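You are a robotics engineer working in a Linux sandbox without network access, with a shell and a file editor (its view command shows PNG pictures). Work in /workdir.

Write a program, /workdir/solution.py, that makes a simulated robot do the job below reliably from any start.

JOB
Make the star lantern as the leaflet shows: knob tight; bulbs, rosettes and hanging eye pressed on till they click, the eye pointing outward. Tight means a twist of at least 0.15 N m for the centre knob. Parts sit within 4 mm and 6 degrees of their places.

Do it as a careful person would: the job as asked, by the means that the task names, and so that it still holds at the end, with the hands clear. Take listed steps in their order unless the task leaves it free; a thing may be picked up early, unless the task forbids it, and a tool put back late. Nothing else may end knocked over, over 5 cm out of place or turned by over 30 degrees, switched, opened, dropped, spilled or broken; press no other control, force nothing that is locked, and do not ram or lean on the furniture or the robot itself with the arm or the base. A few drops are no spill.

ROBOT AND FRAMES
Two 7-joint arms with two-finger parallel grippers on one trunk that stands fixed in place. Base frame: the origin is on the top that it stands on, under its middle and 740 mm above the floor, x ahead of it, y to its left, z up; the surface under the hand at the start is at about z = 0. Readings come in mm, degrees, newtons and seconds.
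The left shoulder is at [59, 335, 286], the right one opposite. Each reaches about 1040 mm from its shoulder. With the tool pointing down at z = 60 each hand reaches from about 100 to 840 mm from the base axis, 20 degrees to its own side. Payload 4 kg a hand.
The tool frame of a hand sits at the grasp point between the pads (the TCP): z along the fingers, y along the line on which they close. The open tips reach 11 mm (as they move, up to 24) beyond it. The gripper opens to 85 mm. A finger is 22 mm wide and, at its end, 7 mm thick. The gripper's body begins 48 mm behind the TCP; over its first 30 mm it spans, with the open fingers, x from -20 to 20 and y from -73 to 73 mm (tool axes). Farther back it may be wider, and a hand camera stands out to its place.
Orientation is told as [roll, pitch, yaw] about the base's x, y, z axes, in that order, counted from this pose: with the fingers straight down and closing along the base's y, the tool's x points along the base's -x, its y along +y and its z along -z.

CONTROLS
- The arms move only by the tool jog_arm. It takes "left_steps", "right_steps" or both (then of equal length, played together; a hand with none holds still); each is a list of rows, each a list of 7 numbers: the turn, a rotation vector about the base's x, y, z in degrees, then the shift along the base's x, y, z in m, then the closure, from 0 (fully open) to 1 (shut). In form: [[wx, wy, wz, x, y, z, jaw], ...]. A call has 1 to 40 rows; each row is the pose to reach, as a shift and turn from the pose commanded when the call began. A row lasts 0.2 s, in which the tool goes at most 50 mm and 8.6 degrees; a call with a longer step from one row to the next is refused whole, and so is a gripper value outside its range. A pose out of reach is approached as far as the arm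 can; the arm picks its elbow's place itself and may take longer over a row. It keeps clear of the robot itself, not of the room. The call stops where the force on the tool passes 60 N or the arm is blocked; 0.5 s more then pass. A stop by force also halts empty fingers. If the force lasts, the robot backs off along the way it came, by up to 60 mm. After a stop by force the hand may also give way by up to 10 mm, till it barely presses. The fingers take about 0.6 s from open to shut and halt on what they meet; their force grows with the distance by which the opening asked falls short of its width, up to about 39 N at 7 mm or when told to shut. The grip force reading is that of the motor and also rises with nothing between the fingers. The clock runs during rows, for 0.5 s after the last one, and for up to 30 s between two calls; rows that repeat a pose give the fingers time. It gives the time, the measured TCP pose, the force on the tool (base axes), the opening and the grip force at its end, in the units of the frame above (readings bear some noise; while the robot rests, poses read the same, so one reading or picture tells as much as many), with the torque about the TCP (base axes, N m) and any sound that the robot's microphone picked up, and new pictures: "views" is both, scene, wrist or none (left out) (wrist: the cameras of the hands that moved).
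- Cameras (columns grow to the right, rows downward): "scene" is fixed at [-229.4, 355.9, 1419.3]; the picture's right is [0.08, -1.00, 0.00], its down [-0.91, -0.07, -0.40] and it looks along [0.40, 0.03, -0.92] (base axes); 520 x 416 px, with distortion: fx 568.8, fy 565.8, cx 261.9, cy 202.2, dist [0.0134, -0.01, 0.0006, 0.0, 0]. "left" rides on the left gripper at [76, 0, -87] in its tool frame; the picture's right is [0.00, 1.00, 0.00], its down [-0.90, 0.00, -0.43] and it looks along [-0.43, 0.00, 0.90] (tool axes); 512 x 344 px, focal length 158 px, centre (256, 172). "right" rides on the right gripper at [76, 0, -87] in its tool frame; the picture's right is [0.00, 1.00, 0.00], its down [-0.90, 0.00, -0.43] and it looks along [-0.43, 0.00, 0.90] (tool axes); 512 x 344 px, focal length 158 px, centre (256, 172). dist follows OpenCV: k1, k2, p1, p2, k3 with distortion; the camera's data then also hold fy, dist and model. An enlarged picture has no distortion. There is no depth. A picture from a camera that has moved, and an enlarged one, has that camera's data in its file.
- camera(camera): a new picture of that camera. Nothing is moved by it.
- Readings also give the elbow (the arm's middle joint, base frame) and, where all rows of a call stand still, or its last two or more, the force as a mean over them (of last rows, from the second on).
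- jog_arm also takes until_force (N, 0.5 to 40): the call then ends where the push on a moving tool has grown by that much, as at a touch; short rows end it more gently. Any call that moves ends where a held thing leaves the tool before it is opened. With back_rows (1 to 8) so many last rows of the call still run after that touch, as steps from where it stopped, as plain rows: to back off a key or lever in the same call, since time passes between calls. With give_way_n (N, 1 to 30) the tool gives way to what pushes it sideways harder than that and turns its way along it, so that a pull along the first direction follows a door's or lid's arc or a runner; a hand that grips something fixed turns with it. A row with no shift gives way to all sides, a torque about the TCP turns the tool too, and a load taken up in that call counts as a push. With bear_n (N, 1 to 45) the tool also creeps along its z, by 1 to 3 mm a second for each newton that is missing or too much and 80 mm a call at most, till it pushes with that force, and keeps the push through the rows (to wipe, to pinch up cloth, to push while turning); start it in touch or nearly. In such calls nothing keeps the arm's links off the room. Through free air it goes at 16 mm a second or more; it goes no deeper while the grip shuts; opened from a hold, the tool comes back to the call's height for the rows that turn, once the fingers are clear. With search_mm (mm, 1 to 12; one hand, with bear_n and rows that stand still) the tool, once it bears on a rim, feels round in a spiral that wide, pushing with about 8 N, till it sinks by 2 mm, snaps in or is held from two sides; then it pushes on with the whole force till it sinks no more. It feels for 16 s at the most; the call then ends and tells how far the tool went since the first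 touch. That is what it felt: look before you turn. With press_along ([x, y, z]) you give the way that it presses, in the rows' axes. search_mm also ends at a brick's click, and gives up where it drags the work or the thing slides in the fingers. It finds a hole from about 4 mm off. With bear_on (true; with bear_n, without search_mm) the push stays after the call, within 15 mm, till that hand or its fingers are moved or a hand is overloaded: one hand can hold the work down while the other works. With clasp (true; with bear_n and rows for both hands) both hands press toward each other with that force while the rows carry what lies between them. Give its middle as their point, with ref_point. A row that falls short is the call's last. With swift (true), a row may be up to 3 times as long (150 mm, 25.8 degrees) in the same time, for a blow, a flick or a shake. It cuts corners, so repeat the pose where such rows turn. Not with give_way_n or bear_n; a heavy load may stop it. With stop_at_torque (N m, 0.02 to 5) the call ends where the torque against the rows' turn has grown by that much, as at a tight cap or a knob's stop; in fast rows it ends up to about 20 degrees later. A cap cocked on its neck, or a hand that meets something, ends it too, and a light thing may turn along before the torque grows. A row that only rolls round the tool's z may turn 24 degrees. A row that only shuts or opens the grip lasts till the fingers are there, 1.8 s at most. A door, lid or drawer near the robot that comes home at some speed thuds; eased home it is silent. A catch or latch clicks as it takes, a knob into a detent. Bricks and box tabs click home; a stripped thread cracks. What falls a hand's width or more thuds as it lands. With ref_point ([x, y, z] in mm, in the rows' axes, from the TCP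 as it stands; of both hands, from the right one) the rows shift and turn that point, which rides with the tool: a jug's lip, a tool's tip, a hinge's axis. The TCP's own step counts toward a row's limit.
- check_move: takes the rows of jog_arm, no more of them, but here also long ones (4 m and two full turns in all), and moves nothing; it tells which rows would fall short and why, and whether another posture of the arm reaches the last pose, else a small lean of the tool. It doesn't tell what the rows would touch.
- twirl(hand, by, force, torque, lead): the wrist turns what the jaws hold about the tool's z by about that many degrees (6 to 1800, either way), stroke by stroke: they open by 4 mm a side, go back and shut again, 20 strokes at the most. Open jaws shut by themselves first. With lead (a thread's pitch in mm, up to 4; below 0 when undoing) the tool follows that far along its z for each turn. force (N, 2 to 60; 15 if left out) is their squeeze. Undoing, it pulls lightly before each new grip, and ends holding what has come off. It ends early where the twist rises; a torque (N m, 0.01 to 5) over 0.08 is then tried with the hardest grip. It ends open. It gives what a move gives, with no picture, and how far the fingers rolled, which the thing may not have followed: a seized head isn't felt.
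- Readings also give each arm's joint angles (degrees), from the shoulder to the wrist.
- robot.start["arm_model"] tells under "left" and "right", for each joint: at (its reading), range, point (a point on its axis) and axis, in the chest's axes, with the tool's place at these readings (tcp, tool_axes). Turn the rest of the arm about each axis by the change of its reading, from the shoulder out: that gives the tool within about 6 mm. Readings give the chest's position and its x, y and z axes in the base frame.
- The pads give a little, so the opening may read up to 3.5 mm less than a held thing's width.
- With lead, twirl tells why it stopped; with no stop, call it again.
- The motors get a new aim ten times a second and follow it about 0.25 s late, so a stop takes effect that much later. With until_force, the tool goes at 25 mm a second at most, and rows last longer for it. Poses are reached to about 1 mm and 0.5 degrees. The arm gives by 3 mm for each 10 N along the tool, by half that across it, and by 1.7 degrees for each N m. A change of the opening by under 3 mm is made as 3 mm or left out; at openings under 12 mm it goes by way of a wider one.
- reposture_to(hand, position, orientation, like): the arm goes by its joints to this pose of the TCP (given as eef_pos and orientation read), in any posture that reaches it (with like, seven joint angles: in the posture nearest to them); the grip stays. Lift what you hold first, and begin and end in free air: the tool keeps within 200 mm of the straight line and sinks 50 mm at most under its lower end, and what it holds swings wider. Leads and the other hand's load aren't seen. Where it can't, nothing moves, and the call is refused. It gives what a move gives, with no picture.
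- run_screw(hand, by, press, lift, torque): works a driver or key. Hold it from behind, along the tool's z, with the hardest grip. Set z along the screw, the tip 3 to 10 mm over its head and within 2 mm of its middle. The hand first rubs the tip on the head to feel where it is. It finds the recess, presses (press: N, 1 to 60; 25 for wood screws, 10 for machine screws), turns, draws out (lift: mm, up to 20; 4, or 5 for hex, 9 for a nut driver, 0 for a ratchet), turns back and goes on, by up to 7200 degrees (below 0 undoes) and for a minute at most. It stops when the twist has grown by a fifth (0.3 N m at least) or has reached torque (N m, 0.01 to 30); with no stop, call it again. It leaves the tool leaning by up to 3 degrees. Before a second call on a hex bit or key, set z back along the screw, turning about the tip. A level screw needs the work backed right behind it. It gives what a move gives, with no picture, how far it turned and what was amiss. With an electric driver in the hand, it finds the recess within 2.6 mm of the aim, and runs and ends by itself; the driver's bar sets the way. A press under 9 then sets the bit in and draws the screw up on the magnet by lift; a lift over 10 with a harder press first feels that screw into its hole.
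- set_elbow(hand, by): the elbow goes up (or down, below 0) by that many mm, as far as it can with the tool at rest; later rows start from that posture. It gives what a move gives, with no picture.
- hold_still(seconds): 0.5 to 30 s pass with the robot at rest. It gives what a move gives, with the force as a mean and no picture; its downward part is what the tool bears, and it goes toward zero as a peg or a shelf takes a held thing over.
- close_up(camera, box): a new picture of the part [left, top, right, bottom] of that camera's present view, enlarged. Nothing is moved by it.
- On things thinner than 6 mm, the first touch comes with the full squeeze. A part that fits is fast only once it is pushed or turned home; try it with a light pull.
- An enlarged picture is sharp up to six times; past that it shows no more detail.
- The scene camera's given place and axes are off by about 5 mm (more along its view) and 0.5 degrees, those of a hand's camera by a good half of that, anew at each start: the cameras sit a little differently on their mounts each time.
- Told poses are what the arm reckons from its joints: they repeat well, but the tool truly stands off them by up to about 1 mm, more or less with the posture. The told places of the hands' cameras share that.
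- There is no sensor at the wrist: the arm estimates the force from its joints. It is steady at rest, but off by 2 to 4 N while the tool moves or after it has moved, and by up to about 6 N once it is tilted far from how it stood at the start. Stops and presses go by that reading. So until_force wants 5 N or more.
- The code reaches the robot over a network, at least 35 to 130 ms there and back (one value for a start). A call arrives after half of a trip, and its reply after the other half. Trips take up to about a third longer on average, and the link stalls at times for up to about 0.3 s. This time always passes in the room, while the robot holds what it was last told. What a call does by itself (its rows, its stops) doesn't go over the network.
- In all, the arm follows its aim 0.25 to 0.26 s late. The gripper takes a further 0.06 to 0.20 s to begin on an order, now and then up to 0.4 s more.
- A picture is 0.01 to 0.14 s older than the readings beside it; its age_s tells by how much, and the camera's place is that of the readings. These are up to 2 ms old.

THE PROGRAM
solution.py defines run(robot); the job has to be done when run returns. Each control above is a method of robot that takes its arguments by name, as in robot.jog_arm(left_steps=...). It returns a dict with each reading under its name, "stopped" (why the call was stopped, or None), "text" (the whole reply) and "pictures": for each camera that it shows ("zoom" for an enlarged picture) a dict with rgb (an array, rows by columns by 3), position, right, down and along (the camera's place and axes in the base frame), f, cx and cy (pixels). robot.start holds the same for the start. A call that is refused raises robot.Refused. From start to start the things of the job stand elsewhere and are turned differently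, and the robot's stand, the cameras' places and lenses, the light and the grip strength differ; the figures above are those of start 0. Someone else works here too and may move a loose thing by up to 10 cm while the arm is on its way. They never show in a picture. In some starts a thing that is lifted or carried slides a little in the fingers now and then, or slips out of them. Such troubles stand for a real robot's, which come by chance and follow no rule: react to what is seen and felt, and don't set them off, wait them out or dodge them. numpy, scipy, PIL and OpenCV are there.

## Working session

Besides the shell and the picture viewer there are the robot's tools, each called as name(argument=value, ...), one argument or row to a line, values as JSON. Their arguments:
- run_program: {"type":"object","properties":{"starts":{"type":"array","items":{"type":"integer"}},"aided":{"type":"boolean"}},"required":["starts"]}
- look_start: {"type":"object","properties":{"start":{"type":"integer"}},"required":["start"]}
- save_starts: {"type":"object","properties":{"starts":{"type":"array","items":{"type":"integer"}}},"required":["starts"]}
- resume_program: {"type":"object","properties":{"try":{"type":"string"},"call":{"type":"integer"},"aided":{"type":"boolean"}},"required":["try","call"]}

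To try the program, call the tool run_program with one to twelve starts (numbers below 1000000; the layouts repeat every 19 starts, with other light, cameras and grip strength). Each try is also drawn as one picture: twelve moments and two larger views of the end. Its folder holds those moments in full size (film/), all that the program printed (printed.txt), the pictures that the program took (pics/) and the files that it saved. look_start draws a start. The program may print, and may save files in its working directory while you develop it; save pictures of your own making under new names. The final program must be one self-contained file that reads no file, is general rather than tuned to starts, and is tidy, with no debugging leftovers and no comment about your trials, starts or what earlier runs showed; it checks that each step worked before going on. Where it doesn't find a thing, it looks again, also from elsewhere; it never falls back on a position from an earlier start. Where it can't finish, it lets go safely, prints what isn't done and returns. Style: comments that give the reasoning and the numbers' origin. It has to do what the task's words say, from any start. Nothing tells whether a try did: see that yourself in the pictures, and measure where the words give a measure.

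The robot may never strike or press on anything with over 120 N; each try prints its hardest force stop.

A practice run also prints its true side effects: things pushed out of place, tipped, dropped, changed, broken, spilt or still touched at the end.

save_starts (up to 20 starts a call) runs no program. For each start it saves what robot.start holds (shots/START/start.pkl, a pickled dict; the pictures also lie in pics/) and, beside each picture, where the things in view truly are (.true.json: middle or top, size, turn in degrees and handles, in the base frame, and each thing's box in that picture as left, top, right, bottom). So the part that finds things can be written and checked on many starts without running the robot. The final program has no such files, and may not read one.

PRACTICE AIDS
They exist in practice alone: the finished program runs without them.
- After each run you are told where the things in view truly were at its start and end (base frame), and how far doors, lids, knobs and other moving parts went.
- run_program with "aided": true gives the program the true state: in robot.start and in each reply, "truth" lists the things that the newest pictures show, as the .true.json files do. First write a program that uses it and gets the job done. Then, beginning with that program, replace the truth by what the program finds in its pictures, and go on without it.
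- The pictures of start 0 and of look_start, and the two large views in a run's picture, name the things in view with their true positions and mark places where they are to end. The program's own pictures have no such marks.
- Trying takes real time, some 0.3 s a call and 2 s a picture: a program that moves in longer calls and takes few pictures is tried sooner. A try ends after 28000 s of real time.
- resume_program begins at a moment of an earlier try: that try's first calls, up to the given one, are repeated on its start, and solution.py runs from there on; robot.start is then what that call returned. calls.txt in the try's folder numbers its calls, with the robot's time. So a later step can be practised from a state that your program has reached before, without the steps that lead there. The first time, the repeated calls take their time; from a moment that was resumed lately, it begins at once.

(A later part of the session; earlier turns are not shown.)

```bash
cd /workdir && cat src/a_head.py src/b_geom.py src/c_shapes.py
```

```text
import math

import cv2
import numpy as np
from scipy import ndimage
from scipy.spatial.transform import Rotation


# ---------------------------------------------------------------------------------------------
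# Poses: 4 x 4 matrices, millimetres and degrees.
# ---------------------------------------------------------------------------------------------

def shift(x=0.0, y=0.0, z=0.0):
    pose = np.eye(4)
    pose[:3, 3] = x, y, z
    return pose


def turn(x=0.0, y=0.0, z=0.0):
    """The turn by the rotation vector (x, y, z)."""
    pose = np.eye(4)
    pose[:3, :3] = Rotation.from_rotvec([x, y, z], degrees=True).as_matrix()
    return pose


def nudge(six):
    """A shift (first three numbers) and a turn (last three) in one."""
    return shift(*six[:3]) @ turn(*six[3:6])


def inverse(pose):
    return np.linalg.inv(pose)


def carry(pose, points):
    return np.asarray(points, float) @ pose[:3, :3].T + pose[:3, 3]


def flat_pose(x, y, yaw=0.0, z=0.0):
    return shift(x, y, z) @ turn(z=yaw)


def heading(pose, axis=0):
    """Where an axis of the pose points, seen from above."""
    return math.degrees(math.atan2(pose[1, axis], pose[0, axis]))


def rotation_vector(pose):
    return Rotation.from_matrix(pose[:3, :3]).as_rotvec(degrees=True)


def wrap(angle):
    return (angle + 180.0) % 360.0 - 180.0


def length(vector):
    return float(np.linalg.norm(vector))


def apart(a, b):
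    """The level distance between two poses."""
    return length(a[:2, 3] - b[:2, 3])


def lathe(profile, x=0.0, y=0.0, sides=32):
    """The corners of a round body with these (radius, height) pairs."""
    angles = np.arange(sides) * 2 * np.pi / sides
    return np.array([[x + r * math.cos(a), y + r * math.sin(a), z] for r, z in profile for a in angles])


def prism(corners, low, high):
    return np.array([[x, y, z] for x, y in corners for z in (low, high)], float)


def block(x0, x1, y0, y1, low, high):
    return prism([(x0, y0), (x1, y0), (x1, y1), (x0, y1)], low, high)


def hoop(inner, outer, low, high, x=0.0, pieces=60):
    """A flat ring as convex pieces."""
    angles = np.linspace(0, 2 * np.pi, pieces + 1)
    return [prism([(x + r * math.cos(a), r * math.sin(a)) for r in (inner, outer) for a in pair], low, high)
            for pair in zip(angles, angles[1:])]



def frame_shape():
    shape = [("red", block(147, 177.4, -11.9, 11.9, 0, 7.7))]
    shape += [("wood", piece) for piece in hoop(141.9, 154.2, 0, 7.9)]
    shape += [("wood", lathe([(42.6, 0), (42.6, 7.9)], sides=48))]
    shape += [("wood", carry(turn(z=72 * k), block(30, 145, -11.8, 11.8, 0, 7.9))) for k in range(5)]
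    socket = lathe([(6.8, 7.9), (6.8, 20.1), (6.1, 20.8)], x=60.8)
    shape += [("green", carry(turn(z=72 * k), socket)) for k in range(5)]
    return shape + [(None, lathe([(4.5, 8), (4.5, 45)]))]



def point_shape(colour):
    """A star point, origin under its large hole, tip along x. The gilt border and the handle only hide."""
    plate = prism([(-46.5, -9.3), (-46.5, 9.3), (-11.7, 34.7), (-11.7, -34.7), (88.8, 0)], 0, 8.8)
    return [(colour, plate), (None, block(14, 57, -7, 7, 8.8, 21))]


def bulb_shape():
    """A bulb, upright, origin at the middle of its collar's underside."""
    return [("green", lathe([(3.0, -13), (3.85, -11.8), (3.85, 0)])),
            ("green", lathe([(7.1, 0), (7.1, 4.7)])),
            ("white", lathe([(8.0, 4.7), (8.45, 10.4), (8.4, 14.4), (6.8, 18.4), (4.3, 21.4), (1.7, 23.2)]))]


def flower_shape():
    petal = prism([(30, -9.4), (30, 9.4), (36.7, 2.8), (37.5, 0.7), (37.5, -0.7), (36.7, -2.8)], 0, 4)
    return ([("pink", lathe([(32, 0), (32, 4)], sides=40))]
            + [("pink", carry(turn(z=36 * k), petal)) for k in range(10)]
            + [("pink", lathe([(18.5, 4), (18.5, 13.3)]))])


def eye_shape():
    """The hanging eye, origin under its boss, ring along x."""
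    return ([("blue", piece) for piece in hoop(9.0, 13.1, 0, 6.1, x=20.2, pieces=24)]
            + [("blue", lathe([(9.05, 0), (9.05, 14.2)]))])


def knob_shape():
    return [("gold", lathe([(13.1, 0), (13.1, 12), (11.2, 17), (4, 20)]))]


def rosette_shape():
    return [("white", lathe([(18.8, 0), (18.8, 12), (16, 16.6), (10, 20.8), (3, 22)]))]


def tip_reach(width):
    """How far the finger tips stand beyond the TCP: they swing on links of 57 mm."""
    return math.sqrt(57.15 ** 2 - (min(width, 86) / 2 - 5.5) ** 2) - 32.7


def finger_bodies(width):
    """What the gripper hides from its own camera, in the tool's frame, with a small margin."""
    tip, inner = tip_reach(width), width / 2 - 1.0
    pad = block(-12, 12, inner, inner + 10, tip - 40, tip + 1)
    back = block(-9, 9, inner + 5, inner + 17, tip - 45, tip - 6)
    links = np.vstack([block(-15, 15, inner, inner + 30, tip - 50, tip - 36), block(-20, 20, 4, 75, -70, -55)])
    palm = block(-20, 30, -45, 45, -85, -62)
    return [body * [1, side, 1] for body in (pad, back, links) for side in (1, -1)] + [palm]


def hand_balls(width):
    """Balls (x, y, z, radius) that enclose gripper, camera and wrist, in the tool's frame."""
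    tip, half = tip_reach(width), width / 2
    finger = [(half + 10, tip - 33, 17), (0.3 * half + 36, -40, 23), (0.15 * half + 42, -66, 24)]
    return np.array([(0, side * y, z, radius) for y, z, radius in finger for side in (1, -1)]
                    + [(0, 0, -82, 40), (0, 0, -115, 42), (-42, 0, -105, 23), (81, 0, -98, 22), (48, 0, -125, 20)]
                    + [(52, y, -160, 26) for y in (30, -30)] + [(0, 0, z, 48) for z in range(-160, -311, -50)], float)
```

```bash
cd /workdir && cat src/d_view.py src/e_hand.py; cat dev.py mont.py
```

```text
# ---------------------------------------------------------------------------------------------
# Pictures
# ---------------------------------------------------------------------------------------------

# Hue range (degrees) and least saturation of each colour once the table reads TABLE_TINT.
HUES = {
    "pink": (-45, -12, 0.22),
    "red": (-11, 18, 0.35),
    "rack": (18, 32, 0.22),
    "wood": (22, 58, 0.12),
    "yellow": (39, 70, 0.52),
    "gold": (28, 75, 0.35),
    "green": (100, 168, 0.22),
    "blue": (213, 240, 0.36),
    "table": (185, 226, 0.08),
}
TABLE_TINT = np.array([0.835, 1.0, 1.145])


class View:
    """A picture with its camera. `eye` is the camera's pose (x right, y down, z along)."""

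    def __init__(self, picture, mount=np.eye(4), gains=(1.0, 1.0, 1.0), hidden=()):
        self.told = np.eye(4)
        axes = np.array([picture["right"], picture["down"], picture["along"]], float).T
        self.told[:3, :3] = Rotation.from_matrix(axes).as_matrix()
        self.told[:3, 3] = picture["position"]
        self.eye = self.told @ mount
        self.f = float(picture["f"])
        # The told centre counts from the picture's corner, array indices from a pixel's middle.
        self.centre = np.array([picture["cx"], picture["cy"]], float) - 0.5
        self.rgb = cv2.GaussianBlur(picture["rgb"].astype(np.float32), (0, 0), 0.7) * np.float32(gains)
        self.size = self.rgb.shape[:2]
        self.hsv = cv2.cvtColor(self.rgb, cv2.COLOR_RGB2HSV)
        self.masks = {}
        self.blind = np.zeros(self.size, np.uint8)
        for points in hidden:
            self.paint(self.blind, points, 1)

    def to_pixels(self, in_camera):
        return self.centre + self.f * in_camera[..., :2] / np.maximum(in_camera[..., 2:], 1.0)

    def project(self, points):
        return self.to_pixels(carry(inverse(self.eye), points))

    def at_height(self, pixels, z):
        """The points at height z that these pixels show."""
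        flat = (np.asarray(pixels, float) - self.centre) / self.f
        rays = np.concatenate([flat, np.ones_like(flat[..., :1])], -1) @ self.eye[:3, :3].T
        return self.eye[:3, 3] + rays * (z - self.eye[2, 3]) / np.minimum(rays[..., 2:], -1e-3)

    def paint(self, canvas, points, value):
        """Fills the outline of the convex body with these corners."""
        fill_hull(canvas, self.project(points), value)

    def mask(self, colour):
        if colour not in self.masks:
            hue, saturation, value = np.moveaxis(self.hsv, -1, 0)
            if colour == "white":
                # White is told from a pale patch of the table by being no bluer than it is red.
                blueness = (self.rgb[..., 2] - self.rgb[..., 0]) / (value + 1)
                found = (saturation < 0.3) & (blueness < 0.05) & (value > 25) & ~self.mask("green")
            else:
                low, high, least = HUES[colour]
                found = ((hue - low) % 360 < high - low) & (saturation > least) & (value > 10)
            self.masks[colour] = found
        return self.masks[colour]


def fill_hull(canvas, pixels, value):
    corners = np.clip(np.round(pixels * 8), -2e5, 2e5).astype(np.int32)
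    cv2.fillConvexPoly(canvas, cv2.convexHull(corners), value, shift=3)


def sample(image, pixels):
    """The image at these (column, row) places, an array n x m x 2, interpolated."""
    places = pixels.astype(np.float32)
    return cv2.remap(image, places[..., 0], places[..., 1], cv2.INTER_LINEAR, borderMode=cv2.BORDER_REPLICATE)


def outline(view, shape, in_camera, spacing):
    """Points on the borders that the shape's colours should have in the picture.

    A shape is a list of (colour, corners) of convex bodies, those in front last; colour None
    only hides. Gives the points (shape's frame), their outward normals (picture) and colours.
    """
    colours = sorted({colour for colour, _ in shape}, key=str)
    canvas = np.zeros(view.size, np.uint8)
    points, normals, labels = [np.zeros((0, 3))], [np.zeros((0, 2))], [np.zeros(0, int)]
    for colour, corners in shape:
        seen = carry(in_camera, corners)
        if seen[:, 2].min() < 15:
            continue
        pixels = view.to_pixels(seen)
        if (pixels.max(0) < 0).any() or (pixels.min(0) > view.size[::-1]).any():
            continue
        label = colours.index(colour) + 1 if colour else 255
        fill_hull(canvas, pixels, label)
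        ring = cv2.convexHull(pixels.astype(np.float32), returnPoints=False)[:, 0]
        after = np.roll(ring, -1)
        sides = pixels[after] - pixels[ring]
        spans = np.maximum(np.linalg.norm(sides, axis=1), 1e-6)
        ends = np.cumsum(spans)
        along = np.arange(spacing / 2, ends[-1], spacing)
        side = np.searchsorted(ends, along)
        part = (1 - (ends[side] - along) / spans[side])[:, None]
        points.append(corners[ring[side]] * (1 - part) + corners[after[side]] * part)
        normals.append(sides[side][:, ::-1] * [1, -1] / spans[side, None])
        labels.append(np.full(len(side), label))
    points, normals, labels = np.vstack(points), np.vstack(normals), np.concatenate(labels)
    canvas[view.blind > 0] = 255
    pixels = view.to_pixels(carry(in_camera, points))
    keep = (labels < 255) & (pixels > 5).all(1) & (pixels < np.array(view.size[::-1]) - 6).all(1)
    points, normals, labels, pixels = points[keep], normals[keep], labels[keep], pixels[keep]
    for step in (-2.0, 2.5, 4.0):
        column, row = np.round(pixels + step * normals).astype(int).T
        there = canvas[row, column]
        keep = there == labels if step < 0 else (there != labels) & (there != 255)
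        points, normals, labels, pixels = points[keep], normals[keep], labels[keep], pixels[keep]
    return points, normals, np.array(colours, object)[labels - 1]


def find_edges(view, pixels, normals, colours, reach):
    """How far along each normal its colour really ends (NaN where it doesn't within reach)."""
    steps = np.arange(-reach - 5, reach + 6, dtype=float)
    lines = pixels[:, None] + steps[None, :, None] * normals[:, None]
    inside = np.zeros(lines.shape[:2], np.float32)
    for colour in set(colours):
        inside[colours == colour] = sample(view.mask(colour).astype(np.float32), lines[colours == colour])
    drop = ndimage.correlate1d(inside, np.array([1, 1, 1, 0, -1, -1, -1]) / 3.0, axis=1, mode="nearest")
    drop[sample(view.blind.astype(np.float32), lines) > 0] = 0
    score = np.where(np.abs(steps) <= reach, drop - 0.25 * np.abs(steps) / reach, -1)
    rows, best = np.arange(len(pixels)), score.argmax(1)
    # The mask's border depends on its thresholds; the steepest change of colour near it doesn't.
    fine = np.arange(-3.0, 3.01, 0.5)
    lines = pixels[:, None] + (steps[best, None] + fine)[..., None] * normals[:, None]
    profile = sample(view.rgb, lines)
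    slope = np.linalg.norm(profile[:, 4:] - profile[:, :-4], axis=2) / np.sqrt(
        profile[:, 2:-2].sum(2) + 20)
    weight = np.maximum(slope - 0.75 * slope.max(1, keepdims=True), 0) + 1e-9
    offsets = steps[best] + (weight * fine[2:-2]).sum(1) / weight.sum(1)
    return np.where(drop[rows, best] > 0.6, offsets, np.nan)


def fit_outlines(views, shape, placing, spread, reaches):
    """Finds the numbers x for which the shape's outline lies best on the pictures' edges.

    placing(x) lists the shape's pose in each camera; x = 0 is the first guess and `spread` says
    how far off each number may be. Edges are sought within each of `reaches` (mm) in turn.
    Also gives the share of the outline that then lies on an edge, and how many points it has.
    """
    spread = np.asarray(spread, float)
    x = np.zeros(len(spread))
    share, total = 0.0, 0
    for reach in reaches:
        matches, total = [], 0
        for view, in_camera in zip(views, placing(x)):
            points, normals, colours = outline(view, shape, in_camera, 3.0)
            total += len(points)
            if len(points) == 0:
                matches.append((points, normals, np.zeros(0), np.zeros(0)))
                continue
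            seen = carry(in_camera, points)
            pixels, scale = view.to_pixels(seen), view.f / np.median(seen[:, 2])
            window = int(np.clip(reach * scale, 3, 70))
            offsets = find_edges(view, pixels, normals, colours, window)
            found = np.isfinite(offsets)
            goal = ((pixels * normals).sum(1) + offsets)[found]
            matches.append((points[found], normals[found], goal, np.full(found.sum(), max(window / 5, 0.8))))
        slack = np.concatenate([match[3] for match in matches])
        if len(slack) < 12:
            return x, 0.0, total

        def misfit(trial):
            return np.concatenate([
                (view.to_pixels(carry(in_camera, points)) * normals).sum(1) - goal
                for view, in_camera, (points, normals, goal, _) in zip(views, placing(trial), matches)])

        for _ in range(4):
            error = misfit(x)
            slopes = np.stack([(misfit(x + step) - error) / 0.01 for step in np.eye(len(x)) * 0.01], 1)
            # Neighbouring points err together, so each counts as if it were 3 pixels unsure.
            weight = 1 / (1 + (error / slack) ** 2) ** 2 / 3.0 ** 2
            normal = slopes.T @ (slopes * weight[:, None]) + np.diag(spread ** -2)
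            x = x - np.linalg.solve(normal, slopes.T @ (weight * error) + x / spread ** 2)
        share = float((np.abs(misfit(x)) < 2.5 * slack).sum()) / total
    return x, share, total


def fit_pose(view, shape, guess, spread, reaches):
    """The shape's pose, the share of its outline that fits, and the outline's point count.

    `spread` is for shifts along and turns about the shape's own axes.
    """
    start = inverse(view.eye) @ guess
    x, share, total = fit_outlines([view], shape, lambda x: [start @ nudge(x)], spread, reaches)
    return guess @ nudge(x), share, total


# ---------------------------------------------------------------------------------------------
# The hands
# ---------------------------------------------------------------------------------------------

# The tool with its fingers straight down at yaw 0.
DOWN = np.diag([-1.0, 1.0, -1.0, 1.0])
FULL_OPENING = 85.0


def tool_at(position, yaw, lean=0.0):
    """A tool pose. The camera is on the side opposite to `yaw`; lean > 0 tips that side up."""
    return shift(*position) @ turn(z=yaw) @ turn(y=lean) @ DOWN


def straight(start, goal, step, swing):
    """Poses from start to goal, at most `step` mm and `swing` degrees apart."""
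    way, spin = goal[:3, 3] - start[:3, 3], rotation_vector(goal @ inverse(start))
    count = max(1, math.ceil(length(way) / step), math.ceil(length(spin) / swing))
    poses = []
    for part in np.arange(1, count + 1) / count:
        pose = turn(*spin * part) @ start
        pose[:3, 3] = start[:3, 3] + way * part
        poses.append(pose)
    return poses


class Hand:
    def __init__(self, robot, side):
        self.robot, self.side = robot, side
        self.jaw = 0.0
        self.mount = np.eye(4)
        self.gains = np.ones(3)
        self.note(robot.start)
        self.aim, self.trust = self.pose, 3
        self.lens = robot.start["pictures"][side]
        self.camera = inverse(self.pose) @ View(self.lens).told
        model = robot.start["arm_model"][side]
        points, axes = np.array(model["point"]), np.array(model["axis"])
        self.shoulder = points[1] + robot.start["chest position"]
        self.upper, self.fore = length(points[3] - points[1]), length(points[5] - points[3])
        self.wrist = length(model["tcp"] - points[5])
        # The two arms count their rolling joints in opposite senses.
        self.senses = np.sign([axes[4] @ (points[5] - points[3]), axes[6] @ (model["tcp"] - points[5])])

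    def note(self, reply):
        self.reply = reply
        self.pose = shift(*reply[self.side + "_eef_pos"])
        angles = Rotation.from_euler("xyz", reply[self.side + "_orientation"], degrees=True)
        self.pose[:3, :3] = angles.as_matrix() @ DOWN[:3, :3]
        self.force = np.array(reply[self.side + "_force"], float)
        self.width = float(reply[self.side + "_gripper_width"])
        self.joints = np.array(reply[self.side + "_joint angles"], float)
        return reply

    def rows(self, poses):
        return [[*map(float, rotation_vector(pose @ inverse(self.aim))),
                 *map(float, (pose[:3, 3] - self.aim[:3, 3]) / 1000), self.jaw] for pose in poses]

    def resync(self):
        self.aim, self.trust = self.pose, 0

    def play(self, poses, **options):
        """Runs through the poses, one a row."""
        for first in range(0, len(poses), 40):
            batch = poses[first:first + 40]
            reply = self.note(self.robot.jog_arm(**{self.side + "_steps": self.rows(batch)}, **options))
            self.aim = batch[-1]
            if reply["stopped"] or "bear_n" in options:
                self.resync()
                return reply
        # The tool stops some 0.3 mm off its aim, by chance. Correcting each such error would double
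        # it, so the aim is only drawn toward the readings by an average over the last few.
        off = inverse(self.aim) @ self.pose
        error = np.concatenate([off[:3, 3], rotation_vector(off)])
        if np.abs(error).max() > 2.5:
            self.resync()
        else:
            self.aim = self.aim @ nudge(error / min(self.trust + 1.5, 7))
            self.trust += 1
        return reply

    def move(self, *goals, step=40.0, swing=8.0, rest=0, **options):
        poses, start = [], self.aim
        for goal in goals:
            poses += straight(start, goal, step, swing)
            start = goal
        return self.play(poses + [start] * rest, **options)

    def open_to(self, width):
        self.jaw = float(np.clip(1 - width / FULL_OPENING, 0, 1))
        return self.play([self.aim])

    def posture(self, pose):
        """With the elbow upright over the line from shoulder to wrist: how far that line is inside
        its limits (mm), the wrist's bend, and the roll of the wrist's two rolling joints together."""
        line = pose[:3, 3] - self.wrist * pose[:3, 2] - self.shoulder
        span = length(line)
        # The elbow bends by 2 to 145 degrees.
        shortest = math.sqrt(self.upper ** 2 + self.fore ** 2 + 2 * self.upper * self.fore * math.cos(math.radians(145)))
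        room = min(span - shortest, self.upper + self.fore - span)
        axis = np.cross([0, 0, 1], line)
        axis /= max(length(axis), 1e-6)
        cosine = np.clip((self.fore ** 2 + span ** 2 - self.upper ** 2) / (2 * self.fore * span), -1, 1)
        forearm = Rotation.from_rotvec(axis * math.acos(cosine)).apply(line / span)
        hinge = np.cross(forearm, pose[:3, 2])
        bend = math.atan2(length(hinge), forearm @ pose[:3, 2])
        carried = Rotation.from_rotvec(hinge / max(length(hinge), 1e-6) * bend).apply(axis)
        roll = math.degrees(math.atan2(np.cross(carried, -pose[:3, 1]) @ pose[:3, 2], carried @ -pose[:3, 1]))
        return room, math.degrees(bend), roll

    def strain(self, pose):
        """0 for an easy pose, 1 and over for one that the arm can't be trusted to reach."""
        room, bend, roll = self.posture(pose)
        return max(0.0, (60 - room) / 50, (bend - 85) / 25, (abs(roll) - 130) / 100)

    def polar(self, pose, roll):
        """The pose as the wrist's bearing and distance from the shoulder, the TCP's height, the tool's
        lean (two numbers) and its twist, this counted on through full turns as the joints' roll is."""
        line = pose[:3, 3] - self.wrist * pose[:3, 2] - self.shoulder
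        bearing = math.degrees(math.atan2(line[1], line[0]))
        seen = turn(z=-bearing) @ pose
        lean = np.cross([0, 0, -1], seen[:3, 2])
        lean *= math.degrees(math.atan2(length(lean), -seen[2, 2])) / max(length(lean), 1e-9)
        twist = -heading(turn(*-lean) @ seen)
        return np.array([bearing, length(line[:2]), pose[2, 3], *lean[:2], roll + wrap(twist - roll)])

    def from_polar(self, numbers):
        bearing, distance, height, lean_x, lean_y, twist = numbers
        pose = turn(z=bearing) @ turn(lean_x, lean_y) @ turn(z=180 - twist) @ DOWN
        pose[:3, 3] = self.shoulder + carry(turn(z=bearing), [distance, 0, 0]) + self.wrist * pose[:3, 2]
        pose[2, 3] = height
        return pose

    def sweep(self, start, goal):
        """Poses on a curve round the shoulder that never winds the wrist against its stop."""
        rolled = self.senses @ self.joints[[4, 6]]
        first, last = self.polar(start, rolled), self.polar(goal, self.posture(goal)[2])
        marks = [self.from_polar(first + (last - first) * part) for part in np.linspace(0, 1, 9)]
        need = max(max(length(b[:3, 3] - a[:3, 3]) / 42, length(rotation_vector(b @ inverse(a))) / 8)
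                   for a, b in zip(marks, marks[1:]))
        count = max(1, math.ceil(8 * need))
        return [self.from_polar(first + (last - first) * k / count) for k in range(1, count + 1)]

    def look(self, point=None, span=None, hidden=()):
        """A picture; with a point, enlarged so that `span` mm round it fill its height."""
        height, width = self.lens["rgb"].shape[:2]
        if point is None:
            picture = self.robot.camera(camera=self.side)["pictures"][self.side]
        else:
            seen = carry(inverse(self.pose @ self.camera @ self.mount), point)
            scale = self.lens["f"] / max(seen[2], 1.0)
            box = np.array([width, height]) / np.clip(height / (span * scale), 1.05, 6.0)
            middle = np.array([self.lens["cx"], self.lens["cy"]]) + seen[:2] * scale
            corner = np.clip(middle - box / 2, 0, [width, height] - box)
            edges = [int(v) for v in (*corner, *(corner + box))]
            picture = self.robot.close_up(camera=self.side, box=edges)["pictures"]["zoom"]
        fingers = [carry(self.pose, body) for body in finger_bodies(self.width)]
        return View(picture, self.mount, self.gains, [*hidden, *fingers])

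import glob,pickle,os,sys,json
from mont import mont
for f in sorted(glob.glob('/workdir/src/[a-y]*.py')): exec(compile(open(f).read(),f,'exec'))
np.set_printoptions(precision=2,suppress=True,linewidth=160)
def ld(d,n): return pickle.load(open(glob.glob(f'/workdir/runs/{d}*/{n}.pkl')[0],'rb'))
def draw(view,shape,pose,k=1,im=None):
    if im is None: im=cv2.resize(np.clip(view.rgb[:,:,::-1],0,255).astype(np.uint8),None,fx=k,fy=k,interpolation=cv2.INTER_CUBIC)
    ic=inverse(view.eye)@pose
    p,n,c=outline(view,shape,ic,3.0)
    if len(p)==0: return im
    px=view.to_pixels(carry(ic,p)); o=find_edges(view,px,n,c,3)
    for q,oo in zip(px,o):
        col=(0,0,255) if not np.isfinite(oo) else (0,255,0) if abs(oo)<1.2 else (0,255,255)
        cv2.circle(im,tuple(np.round(((q+.5)*k-.5)*8).astype(int)),int(5*k),col,-1,shift=3)
    return im
def fit_dims(views,make,d0,placing,nx,reaches=(3,2,1,1,.7),ds=3.0,xs=None):
    """joint fit of dims and poses; samples are re-expressed on the vertices by nearest segment"""
    from scipy.optimize import least_squares
    d=np.array(d0,float); x=np.zeros(nx); xs=np.full(nx,10.) if xs is None else np.array(xs,float)
    for reach in reaches:
        M=[]
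        sh=make(d); shs=[make(d+e*0.01) for e in np.eye(len(d))]
        V=np.vstack([c for _,c in sh]); dV=np.stack([(np.vstack([c for _,c in s])-V)/0.01 for s in shs],-1)
        for v,ic in zip(views,placing(x)):
            p,n,c=outline(v,sh,ic,3.0)
            if not len(p): M.append(None); continue
            # find supporting vertex pairs
            A=[];B=[];o=0
            for _,cn in sh:
                r=cv2.convexHull(v.to_pixels(carry(ic,cn)).astype(np.float32),returnPoints=False)[:,0]; A+=list(r+o); B+=list(np.roll(r,-1)+o); o+=len(cn)
            A=np.array(A);B=np.array(B); E=V[B]-V[A]
            t=np.clip(((p[:,None]-V[A])*E).sum(-1)/np.maximum((E*E).sum(-1),1e-9),0,1); k=np.linalg.norm(V[A]+t[...,None]*E-p[:,None],axis=-1).argmin(1); t=t[np.arange(len(p)),k]
            dp=dV[A[k]]*(1-t)[:,None,None]+dV[B[k]]*t[:,None,None]
            s=carry(ic,p); px=v.to_pixels(s); off=find_edges(v,px,n,c,int(np.clip(reach*v.f/np.median(s[:,2]),3,60))); ok=np.isfinite(off)
            M.append((p[ok],dp[ok],n[ok],((px*n).sum(1)+off)[ok]))
        def res(y):
            return np.concatenate([(v.to_pixels(carry(ic,m[0]+m[1]@(y[nx:]-d)))*m[2]).sum(1)-m[3] for v,ic,m in zip(views,placing(y[:nx]),M) if m]+[(y[nx:]-d0)/ds,y[:nx]/xs])
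        y=np.r_[x,d]
        for it in range(4):
            e=res(y); w=1/np.sqrt(1+(e/max(1,reach*1.5))**2)/3; w[-len(y):]=1
            r=least_squares(lambda y:res(y)*w,y,max_nfev=3); y=r.x
        x=y[:nx]; d=y[nx:]; r.fun=res(y)
    print('n',len(r.fun),'median px',np.median(np.abs(r.fun)))
    return x,d
def pose_of(r,side):
    p=shift(*r[side+'_eef_pos']); p[:3,:3]=Rotation.from_euler('xyz',r[side+'_orientation'],degrees=True).as_matrix()@DOWN[:3,:3]; return p
def view_of(d,n,side,mount=np.eye(4),gains=(1,1,1)):
    p=ld(d,n); T=pose_of(p['reply'],side)
    return View(p,mount,gains,[carry(T,b) for b in finger_bodies(p['reply'][side+'_gripper_width'])]),T
def shade(v,im=None):
    if im is None: im=np.clip(v.rgb[:,:,::-1]*1.3,0,255).astype(np.uint8).copy()
    cv2.drawContours(im,cv2.findContours(cv2.resize(v.blind,im.shape[1::-1]),cv2.RETR_LIST,cv2.CHAIN_APPROX_NONE)[0],-1,(255,0,255),1); return im
import cv2,numpy as np,sys,glob,os
def mont(files,cols,out='v/t.png',size=(512,344),rot=False,label=True):
    a=[]
    for f in files:
        im=cv2.imread(f) if isinstance(f,str) else f
        if rot: im=cv2.rotate(im,cv2.ROTATE_180)
        im=cv2.resize(im,size,interpolation=cv2.INTER_AREA if im.shape[1]>size[0] else cv2.INTER_CUBIC)
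        if label and isinstance(f,str): cv2.putText(im,os.path.basename(f)[:-4],(3,14),0,0.5,(0,255,255),1)
        a.append(im)
    while len(a)%cols: a.append(a[0]*0)
    cv2.imwrite(out,np.vstack([np.hstack(a[i:i+cols]) for i in range(0,len(a),cols)]))
if __name__=='__main__':
    d=sys.argv[1]; cols=int(sys.argv[2]); w=int(os.environ.get('W',512))
    fs=[]
    for n in sys.argv[3:]: fs+=sorted(glob.glob(f'{d}/{n}.png'))
    mont(fs,cols,out=os.environ.get('O','v/t.png'),size=(w,w*344//512),rot=bool(os.environ.get('ROT')))
```

run_program(
  starts=[15],
)

```text
start 15: the program ran to its end; ended at 159 s after 85 calls; force stops 0; side effects: none; picture: runs/008_start15/film.png
truly, at the start (base frame, mm): yellow star point middle [284.0, 196.0, 11.0], turned -89.0 degrees; red star point middle [536.0, 226.0, 11.0], turned -80.0 degrees; green star point middle [460.0, 344.0, 11.0], turned -90.0 degrees; green star point middle [414.0, 212.0, 11.0], turned -91.0 degrees; red star point middle [304.0, 354.0, 11.0], turned -74.0 degrees; centre flower middle [630.0, -466.0, 7.0], turned -105.0 degrees; fairy bulb middle [147.0, -219.0, 9.0], turned 46.0 degrees; fairy bulb middle [276.0, -231.0, 9.0], turned -71.0 degrees; fairy bulb middle [633.0, -362.0, 9.0], turned -29.0 degrees; fairy bulb middle [201.0, -310.0, 9.0], turned -1.0 degrees; fairy bulb middle [274.0, -353.0, 9.0], turned 129.0 degrees; white rosette middle [196.0, -379.0, 11.0], turned -48.0 degrees; white rosette middle [494.0, -295.0, 11.0], turned 125.0 degrees; white rosette middle [389.0, -372.0, 11.0], turned -28.0 degrees; white rosette middle [696.0, -334.0, 11.0], turned 166.0 degrees; white rosette middle [410.0, -246.0, 11.0], turned -139.0 degrees
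truly, at the end (base frame, mm): yellow star point middle [476.0, -40.0, 18.0], turned 0.0 degrees; red star point middle [420.0, 37.0, 18.0], turned 72.0 degrees; green star point middle [330.0, 7.0, 18.0], turned 144.0 degrees; green star point middle [330.0, -88.0, 18.0], turned -144.0 degrees; red star point middle [421.0, -117.0, 18.0], turned -72.0 degrees; centre flower middle [630.0, -466.0, 7.0], turned -105.0 degrees; fairy bulb middle [147.0, -219.0, 9.0], turned 46.0 degrees; fairy bulb middle [276.0, -231.0, 9.0], turned -71.0 degrees; fairy bulb middle [346.0, -75.0, 26.0], turned -89.0 degrees; fairy bulb middle [201.0, -310.0, 9.0], turned -1.0 degrees; fairy bulb middle [274.0, -353.0, 9.0], turned 129.0 degrees; white rosette middle [196.0, -379.0, 11.0], turned -48.0 degrees; white rosette middle [494.0, -295.0, 11.0], turned 125.0 degrees; white rosette middle [389.0, -372.0, 11.0], turned -28.0 degrees; white rosette middle [696.0, -334.0, 11.0], turned 166.0 degrees; white rosette middle [410.0, -246.0, 11.0], turned -139.0 degrees
```

```bash
cd /workdir && cat runs/008_start15/log.txt; python3 mont.py runs/008_start15 3 'b?'
```

```text
   go right [-41.3  14.  -19.7  88.8   4.6  78.1  -3.6] nom [207.58  77.75  -0.04] err [ 0.  -0.1 -0.2] 
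   go left [ 48.2  22.6  21.1 138.9 -22.3  21.3 -98.8] nom [  39.18   19.89 -124.1 ] err [-0.11  1.    0.1 ] 
star [284.11 217.12   0.  ] -89.38663740866204 0.9768518518518519 216
shut t17.9 [284.2, 190.3, 34.2] [0.0, 0.0, -89.4] F [-0.2, 0.5, 2.0] M [-0.24, -0.1, 0.1] w 11.9 25.7 |  
   go left [ 20.5  55.2 -40.5  78.6  38.   59.9 112.1] nom [163.47  52.81 138.12] err [-0.12  0.07 -0.1 ] 
held [26.82  0.19 34.2 ] [26.68 -0.09 33.63] [ 0.01 -0.09  0.13] 0.6587677725118484 211
frame [394.4  -40.28   0.04] 0.19682208115614036 0.9110807113543091 731
at [ 0.12 -0.33  1.03]
   go left [ 29.8  42.2  27.   96.6 -24.7  47.2 -91.9] nom [ 236.48   43.78 -113.62] err [0.24 0.11 0.4 ] 
star [532.83 246.64  -0.  ] -79.45236418479493 0.35185185185185186 216
shut t44.2 [537.7, 220.0, 35.2] [0.0, 0.0, -79.4] F [-1.0, -0.9, 2.4] M [0.05, -0.16, 0.24] w 11.9 26.5 |  
   go left [ 21.8  41.1 -25.1 101.2  23.8  43.   48.4] nom [229.39  40.31  68.74] err [-0.35 -0.38  0.17] 
held [27.08  0.11 35.2 ] [27.43 -0.48 35.2 ] [ 0.01 -0.04  0.1 ] 0.6121495327102804 214
frame [395.36 -41.15   0.2 ] 0.23417174237035598 0.8361290322580646 775
at [-0.35 -0.32 -0.04]
   go left [ 14.3  21.7  23.8 142.  -25.9  19.9 -73.6] nom [  19.16   17.68 -103.02] err [-0.48  0.16 -0.2 ] 
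star [298.21 374.38  -0.  ] -74.0676132530529 0.2930232558139535 215
shut t67.0 [305.4, 348.1, 35.4] [0.0, 0.1, -73.9] F [-0.8, -0.1, 1.7] M [-0.04, -0.02, 0.1] w 11.9 26.0 |  
   go left [  65.4   52.    27.7   75.3  -25.5   58.8 -141.8] nom [ 142.46   56.06 -160.24] err [-0.32  0.14 -0.13] 
held [27.18  0.38 35.45] [27.15  0.05 35.4 ] [ 0.01 -0.13  0.21] 0.6208530805687204 211
frame [394.66 -39.19   0.24] 0.19967388839794464 0.8169364881693649 803
at [ 0.37  0.77 -0.27]
   go left [ 14.2  33.4  21.8 114.7 -20.4  35.5 -69. ] nom [166.71  33.61 -89.64] err [ 0.   0.5 -0.9] 
star [460.05 365.52   0.  ] -89.8486460237047 0.31336405529953915 217
shut t85.6 [459.6, 338.2, 34.5] [0.1, 0.1, -89.9] F [0.9, -0.3, 2.2] M [-0.02, 0.3, 0.19] w 11.9 25.9 |  
   go left [ 43.6  34.3  -9.1 111.8   8.8  34.2 -22.6] nom [181.66  34.65 -14.97] err [-0.29 -0.2  -0.22] 
held [27.26  0.44 34.55] [27.36 -1.13 34.58] [0.01 0.09 0.06] 0.5141509433962265 212
frame [396.35 -40.59   0.29] 0.16607067892731633 0.6339393939393939 825
at [-0.5  -0.41 -0.5 ]
   go left [ 34.5  31.3  21.5 119.2 -20.8  33.1 -87.3] nom [ 144.24   31.17 -109.15] err [ 0.31  0.7  -0.2 ] 
star [415.15 233.1    0.  ] -90.84337580594236 0.24770642201834864 218
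shut t104.3 [415.0, 206.4, 34.5] [-0.1, -0.2, -91.0] F [-0.3, -0.2, 1.6] M [-0.16, -0.03, 0.07] w 11.9 25.8 |  
   go left [ 63.5  41.6   9.4  94.5  -9.1  44.4 -86. ] nom [223.72  45.02 -94.19] err [ 0.34 -0.1  -0.51] 
held [26.82 -0.26 34.41] [26.75 -0.19 34.35] [ 0.   -0.13  0.39] 0.5023696682464455 211
frame [396.38 -39.72   0.26] -0.007280784161558124 0.5758661887694145 837
at [0.13 0.09 0.03]
   go left [-9.9 12.5 20.4 90.6 -4.5 77.5  6. ] nom [210.41  77.61   0.15] err [-0.7 -0.5 -0.6] 
calls 57
   go right [ -1.1  41.7  -4.9  98.3  31.   26.2 -56.9] nom [245.71  25.35  28.1 ] err [-0.4  0.1 -0.4] 
bulb [ 636.27 -363.67    8.5 ] 151.1073554545676 0.7428571428571429 175
   go right [ 59.8  76.1  66.3 126.6  21.  -31.4 -94.6] nom [112.49  52.49  44.93] err [ 0.41 -0.05  0.12] 
bulb [ 635.52 -363.82    8.5 ] 151.23403927561367 0.8813559322033898 177
down t128.8 [614.0, -352.2, 24.0] [-0.2, 54.9, 151.0] F [-2.1, 1.7, -0.3] M [-0.01, -0.22, 0.18] w 30.5 0.0 |  
shut t130.0 [613.9, -352.3, 23.7] [-0.2, 54.9, 151.0] F [-2.1, 1.6, -0.3] M [-0.01, -0.21, 0.18] w 16.7 25.8 |  
held [ 1.65 -0.31 28.78] [ 2.48 -0.9  28.15] [0.02 1.81 0.  ] 0.9852941176470589 136
   go right [ -21.9   46.9  -48.9  136.7   -1.    -3.2 -105.8] nom [ 42.89  33.41 110.14] err [-0.42 -0.34 -0.28] 
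hover t135.8 [345.4, -90.9, 67.3] [0.0, -35.0, 85.9] F [0.0, -1.9, 2.7] M [0.06, 0.08, 0.01] w 16.7 25.7 |  
held [ 1.65 -0.31 28.78] [ 1.44  0.03 27.89] [-1.5  3.   0. ] 0.5086206896551724 116
frame [395.75 -38.47   0.54] 0.7699690957403397 0.7598425196850394 762
calls 69
in t138.9 [345.9, -90.6, 57.8] [-0.1, -35.1, 86.8] F [-0.2, -2.1, 0.9] M [0.28, -0.03, 0.01] w 16.7 25.3 | stopped in row 6 (right hand): the force on the tool changed by as much as was asked; the commanded pose now lies on the row's line, as far along as the tool got ["stopped in row 6 (right hand): the force on the tool changed by as much as was asked; the commanded pose now lies on the row's line, as far along as the tool got"]
at [ 0.59  0.08 11.94]
   go right [ -0.3  52.2 -68.2 114.9  59.6  58.6  -8.2] nom [159.16  34.09 -48.15] err [-0.56 -0.15 -0.56] 
touch t150.8 [347.0, -74.3, 68.6] [0.1, -0.2, -90.0] F [-0.1, -1.1, 0.4] M [0.21, -0.04, -0.02] w 0.0 15.7 | stopped in row 13 (right hand): the force on the tool changed by as much as was asked; the commanded pose now lies on the row's line, as far along as the tool got ["stopped in row 13 (right hand): the force on the tool changed by as much as was asked; the commanded pose now lies on the row's line, as far along as the tool got"]
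-0.36005266550322546
bear6 t152.2 [347.2, -74.1, 68.4] [0.1, -0.1, -90.0] F [-0.7, 0.2, 7.0] M [0.02, -0.14, 0.01] w 0.0 15.6 |  
-0.5600526655032141
bear10 t153.7 [347.4, -74.1, 68.3] [0.2, -0.1, -90.0] F [-0.9, 0.1, 9.0] M [0.03, -0.08, -0.02] w 0.0 16.2 |  
-0.6600526655032226
bear15 t155.1 [347.6, -73.6, 67.2] [0.2, -0.1, -90.0] F [-1.2, -1.4, 13.5] M [0.13, -0.04, -0.01] w 0.0 15.7 |  ['heard: snap']
-1.760052665503217
bear20 t156.6 [347.8, -73.4, 67.2] [0.2, -0.1, -90.0] F [-2.1, -2.4, 18.7] M [0.12, -0.01, 0.0] w 0.0 16.3 |  
-1.760052665503217
bear25 t158.0 [347.9, -73.3, 67.1] [0.3, -0.1, -90.0] F [-2.9, -3.4, 26.4] M [0.08, -0.03, -0.08] w 0.0 16.4 |  
-1.8600526655032255
```

View /workdir/v/t.png

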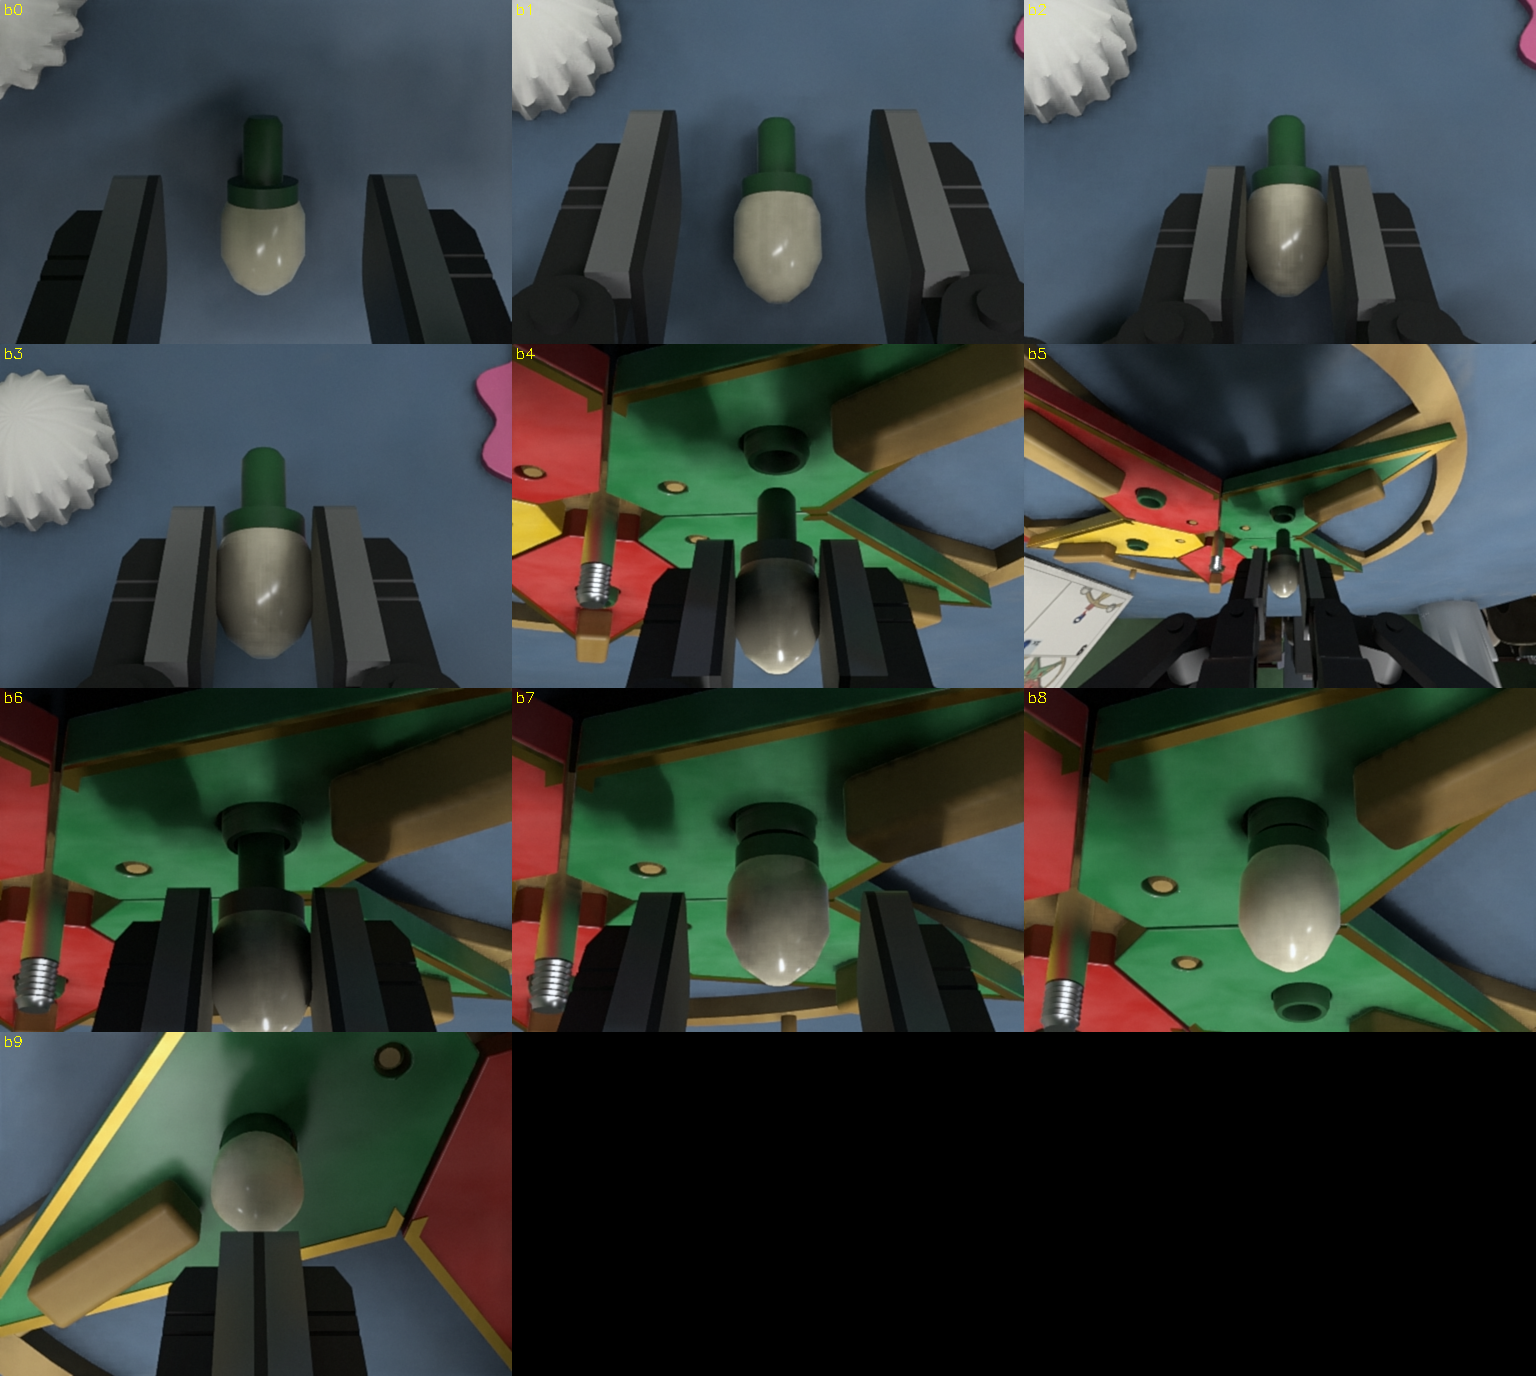

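View /workdir/runs/008_start15/film.png

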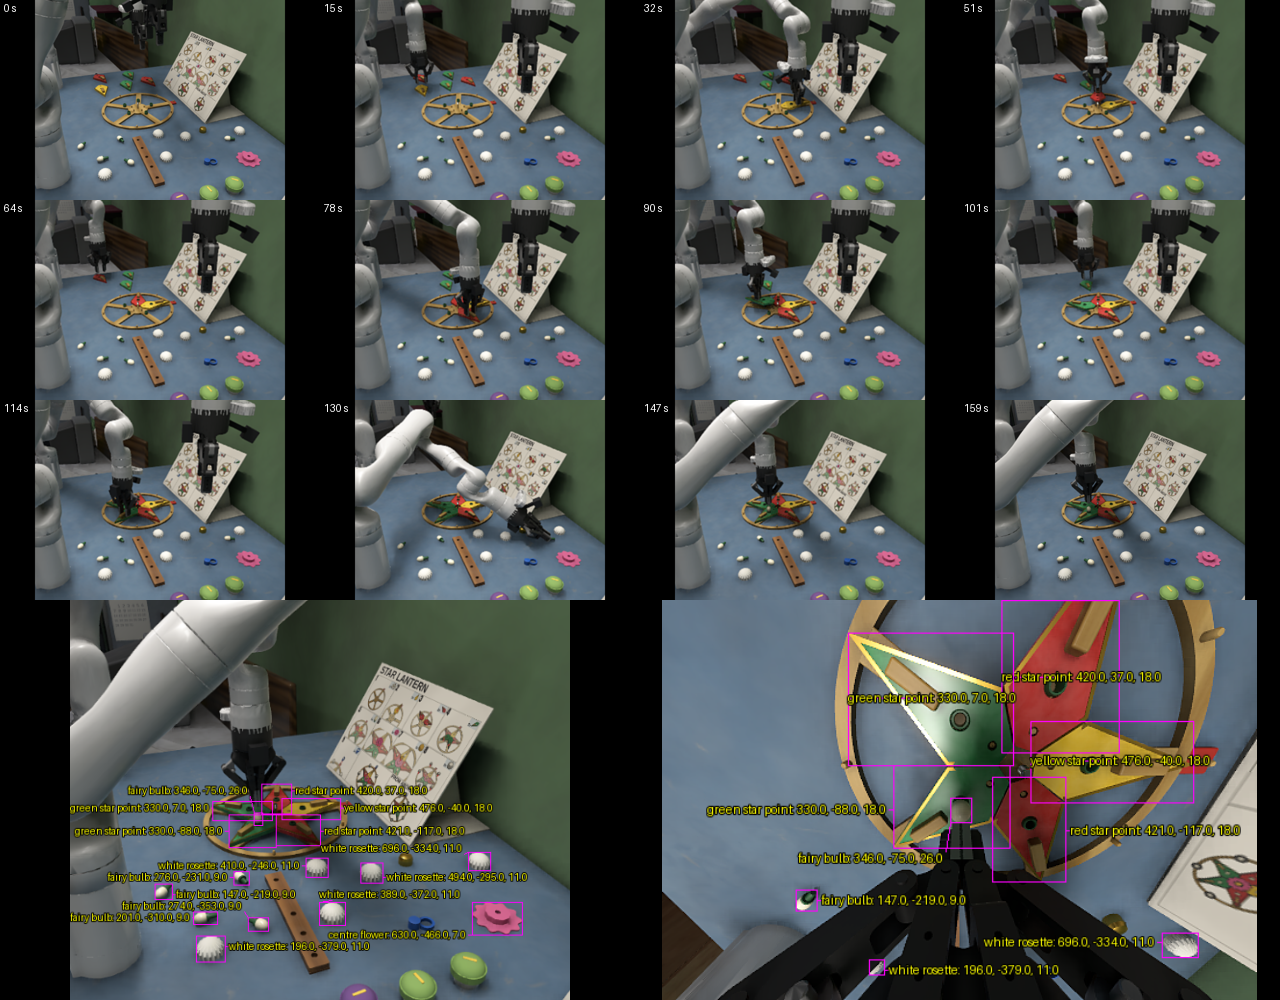

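```bash
cd /workdir && tail -8 runs/008_start15/calls.txt | cut -c1-250; ls runs/008_start15 | head -50; python3 mont.py runs/008_start15 3 'pre?' 'h[014]' 'fr[0134]'
```

```text
78 150.8 s jog_arm
79 152.2 s jog_arm
80 153.7 s jog_arm
81 155.1 s jog_arm
82 156.6 s jog_arm
83 158.0 s jog_arm
84 158.8 s jog_arm
85 159.0 s close_up
b0.pkl
b0.png
b1.pkl
b1.png
b2.pkl
b2.png
b3.pkl
b3.png
b4.pkl
b4.png
b5.pkl
b5.png
b6.pkl
b6.png
b7.pkl
b7.png
b8.pkl
b8.png
b9.pkl
b9.png
calls.txt
film
film.png
fr0.pkl
fr0.png
fr1.pkl
fr1.png
fr2.pkl
fr2.png
fr3.pkl
fr3.png
fr4.pkl
fr4.png
h0.pkl
h0.png
h1.pkl
h1.png
h2.pkl
h2.png
h3.pkl
h3.png
h4.pkl
h4.png
log.txt
pics
pre0.pkl
pre0.png
pre1.pkl
pre1.png
pre2.pkl
```

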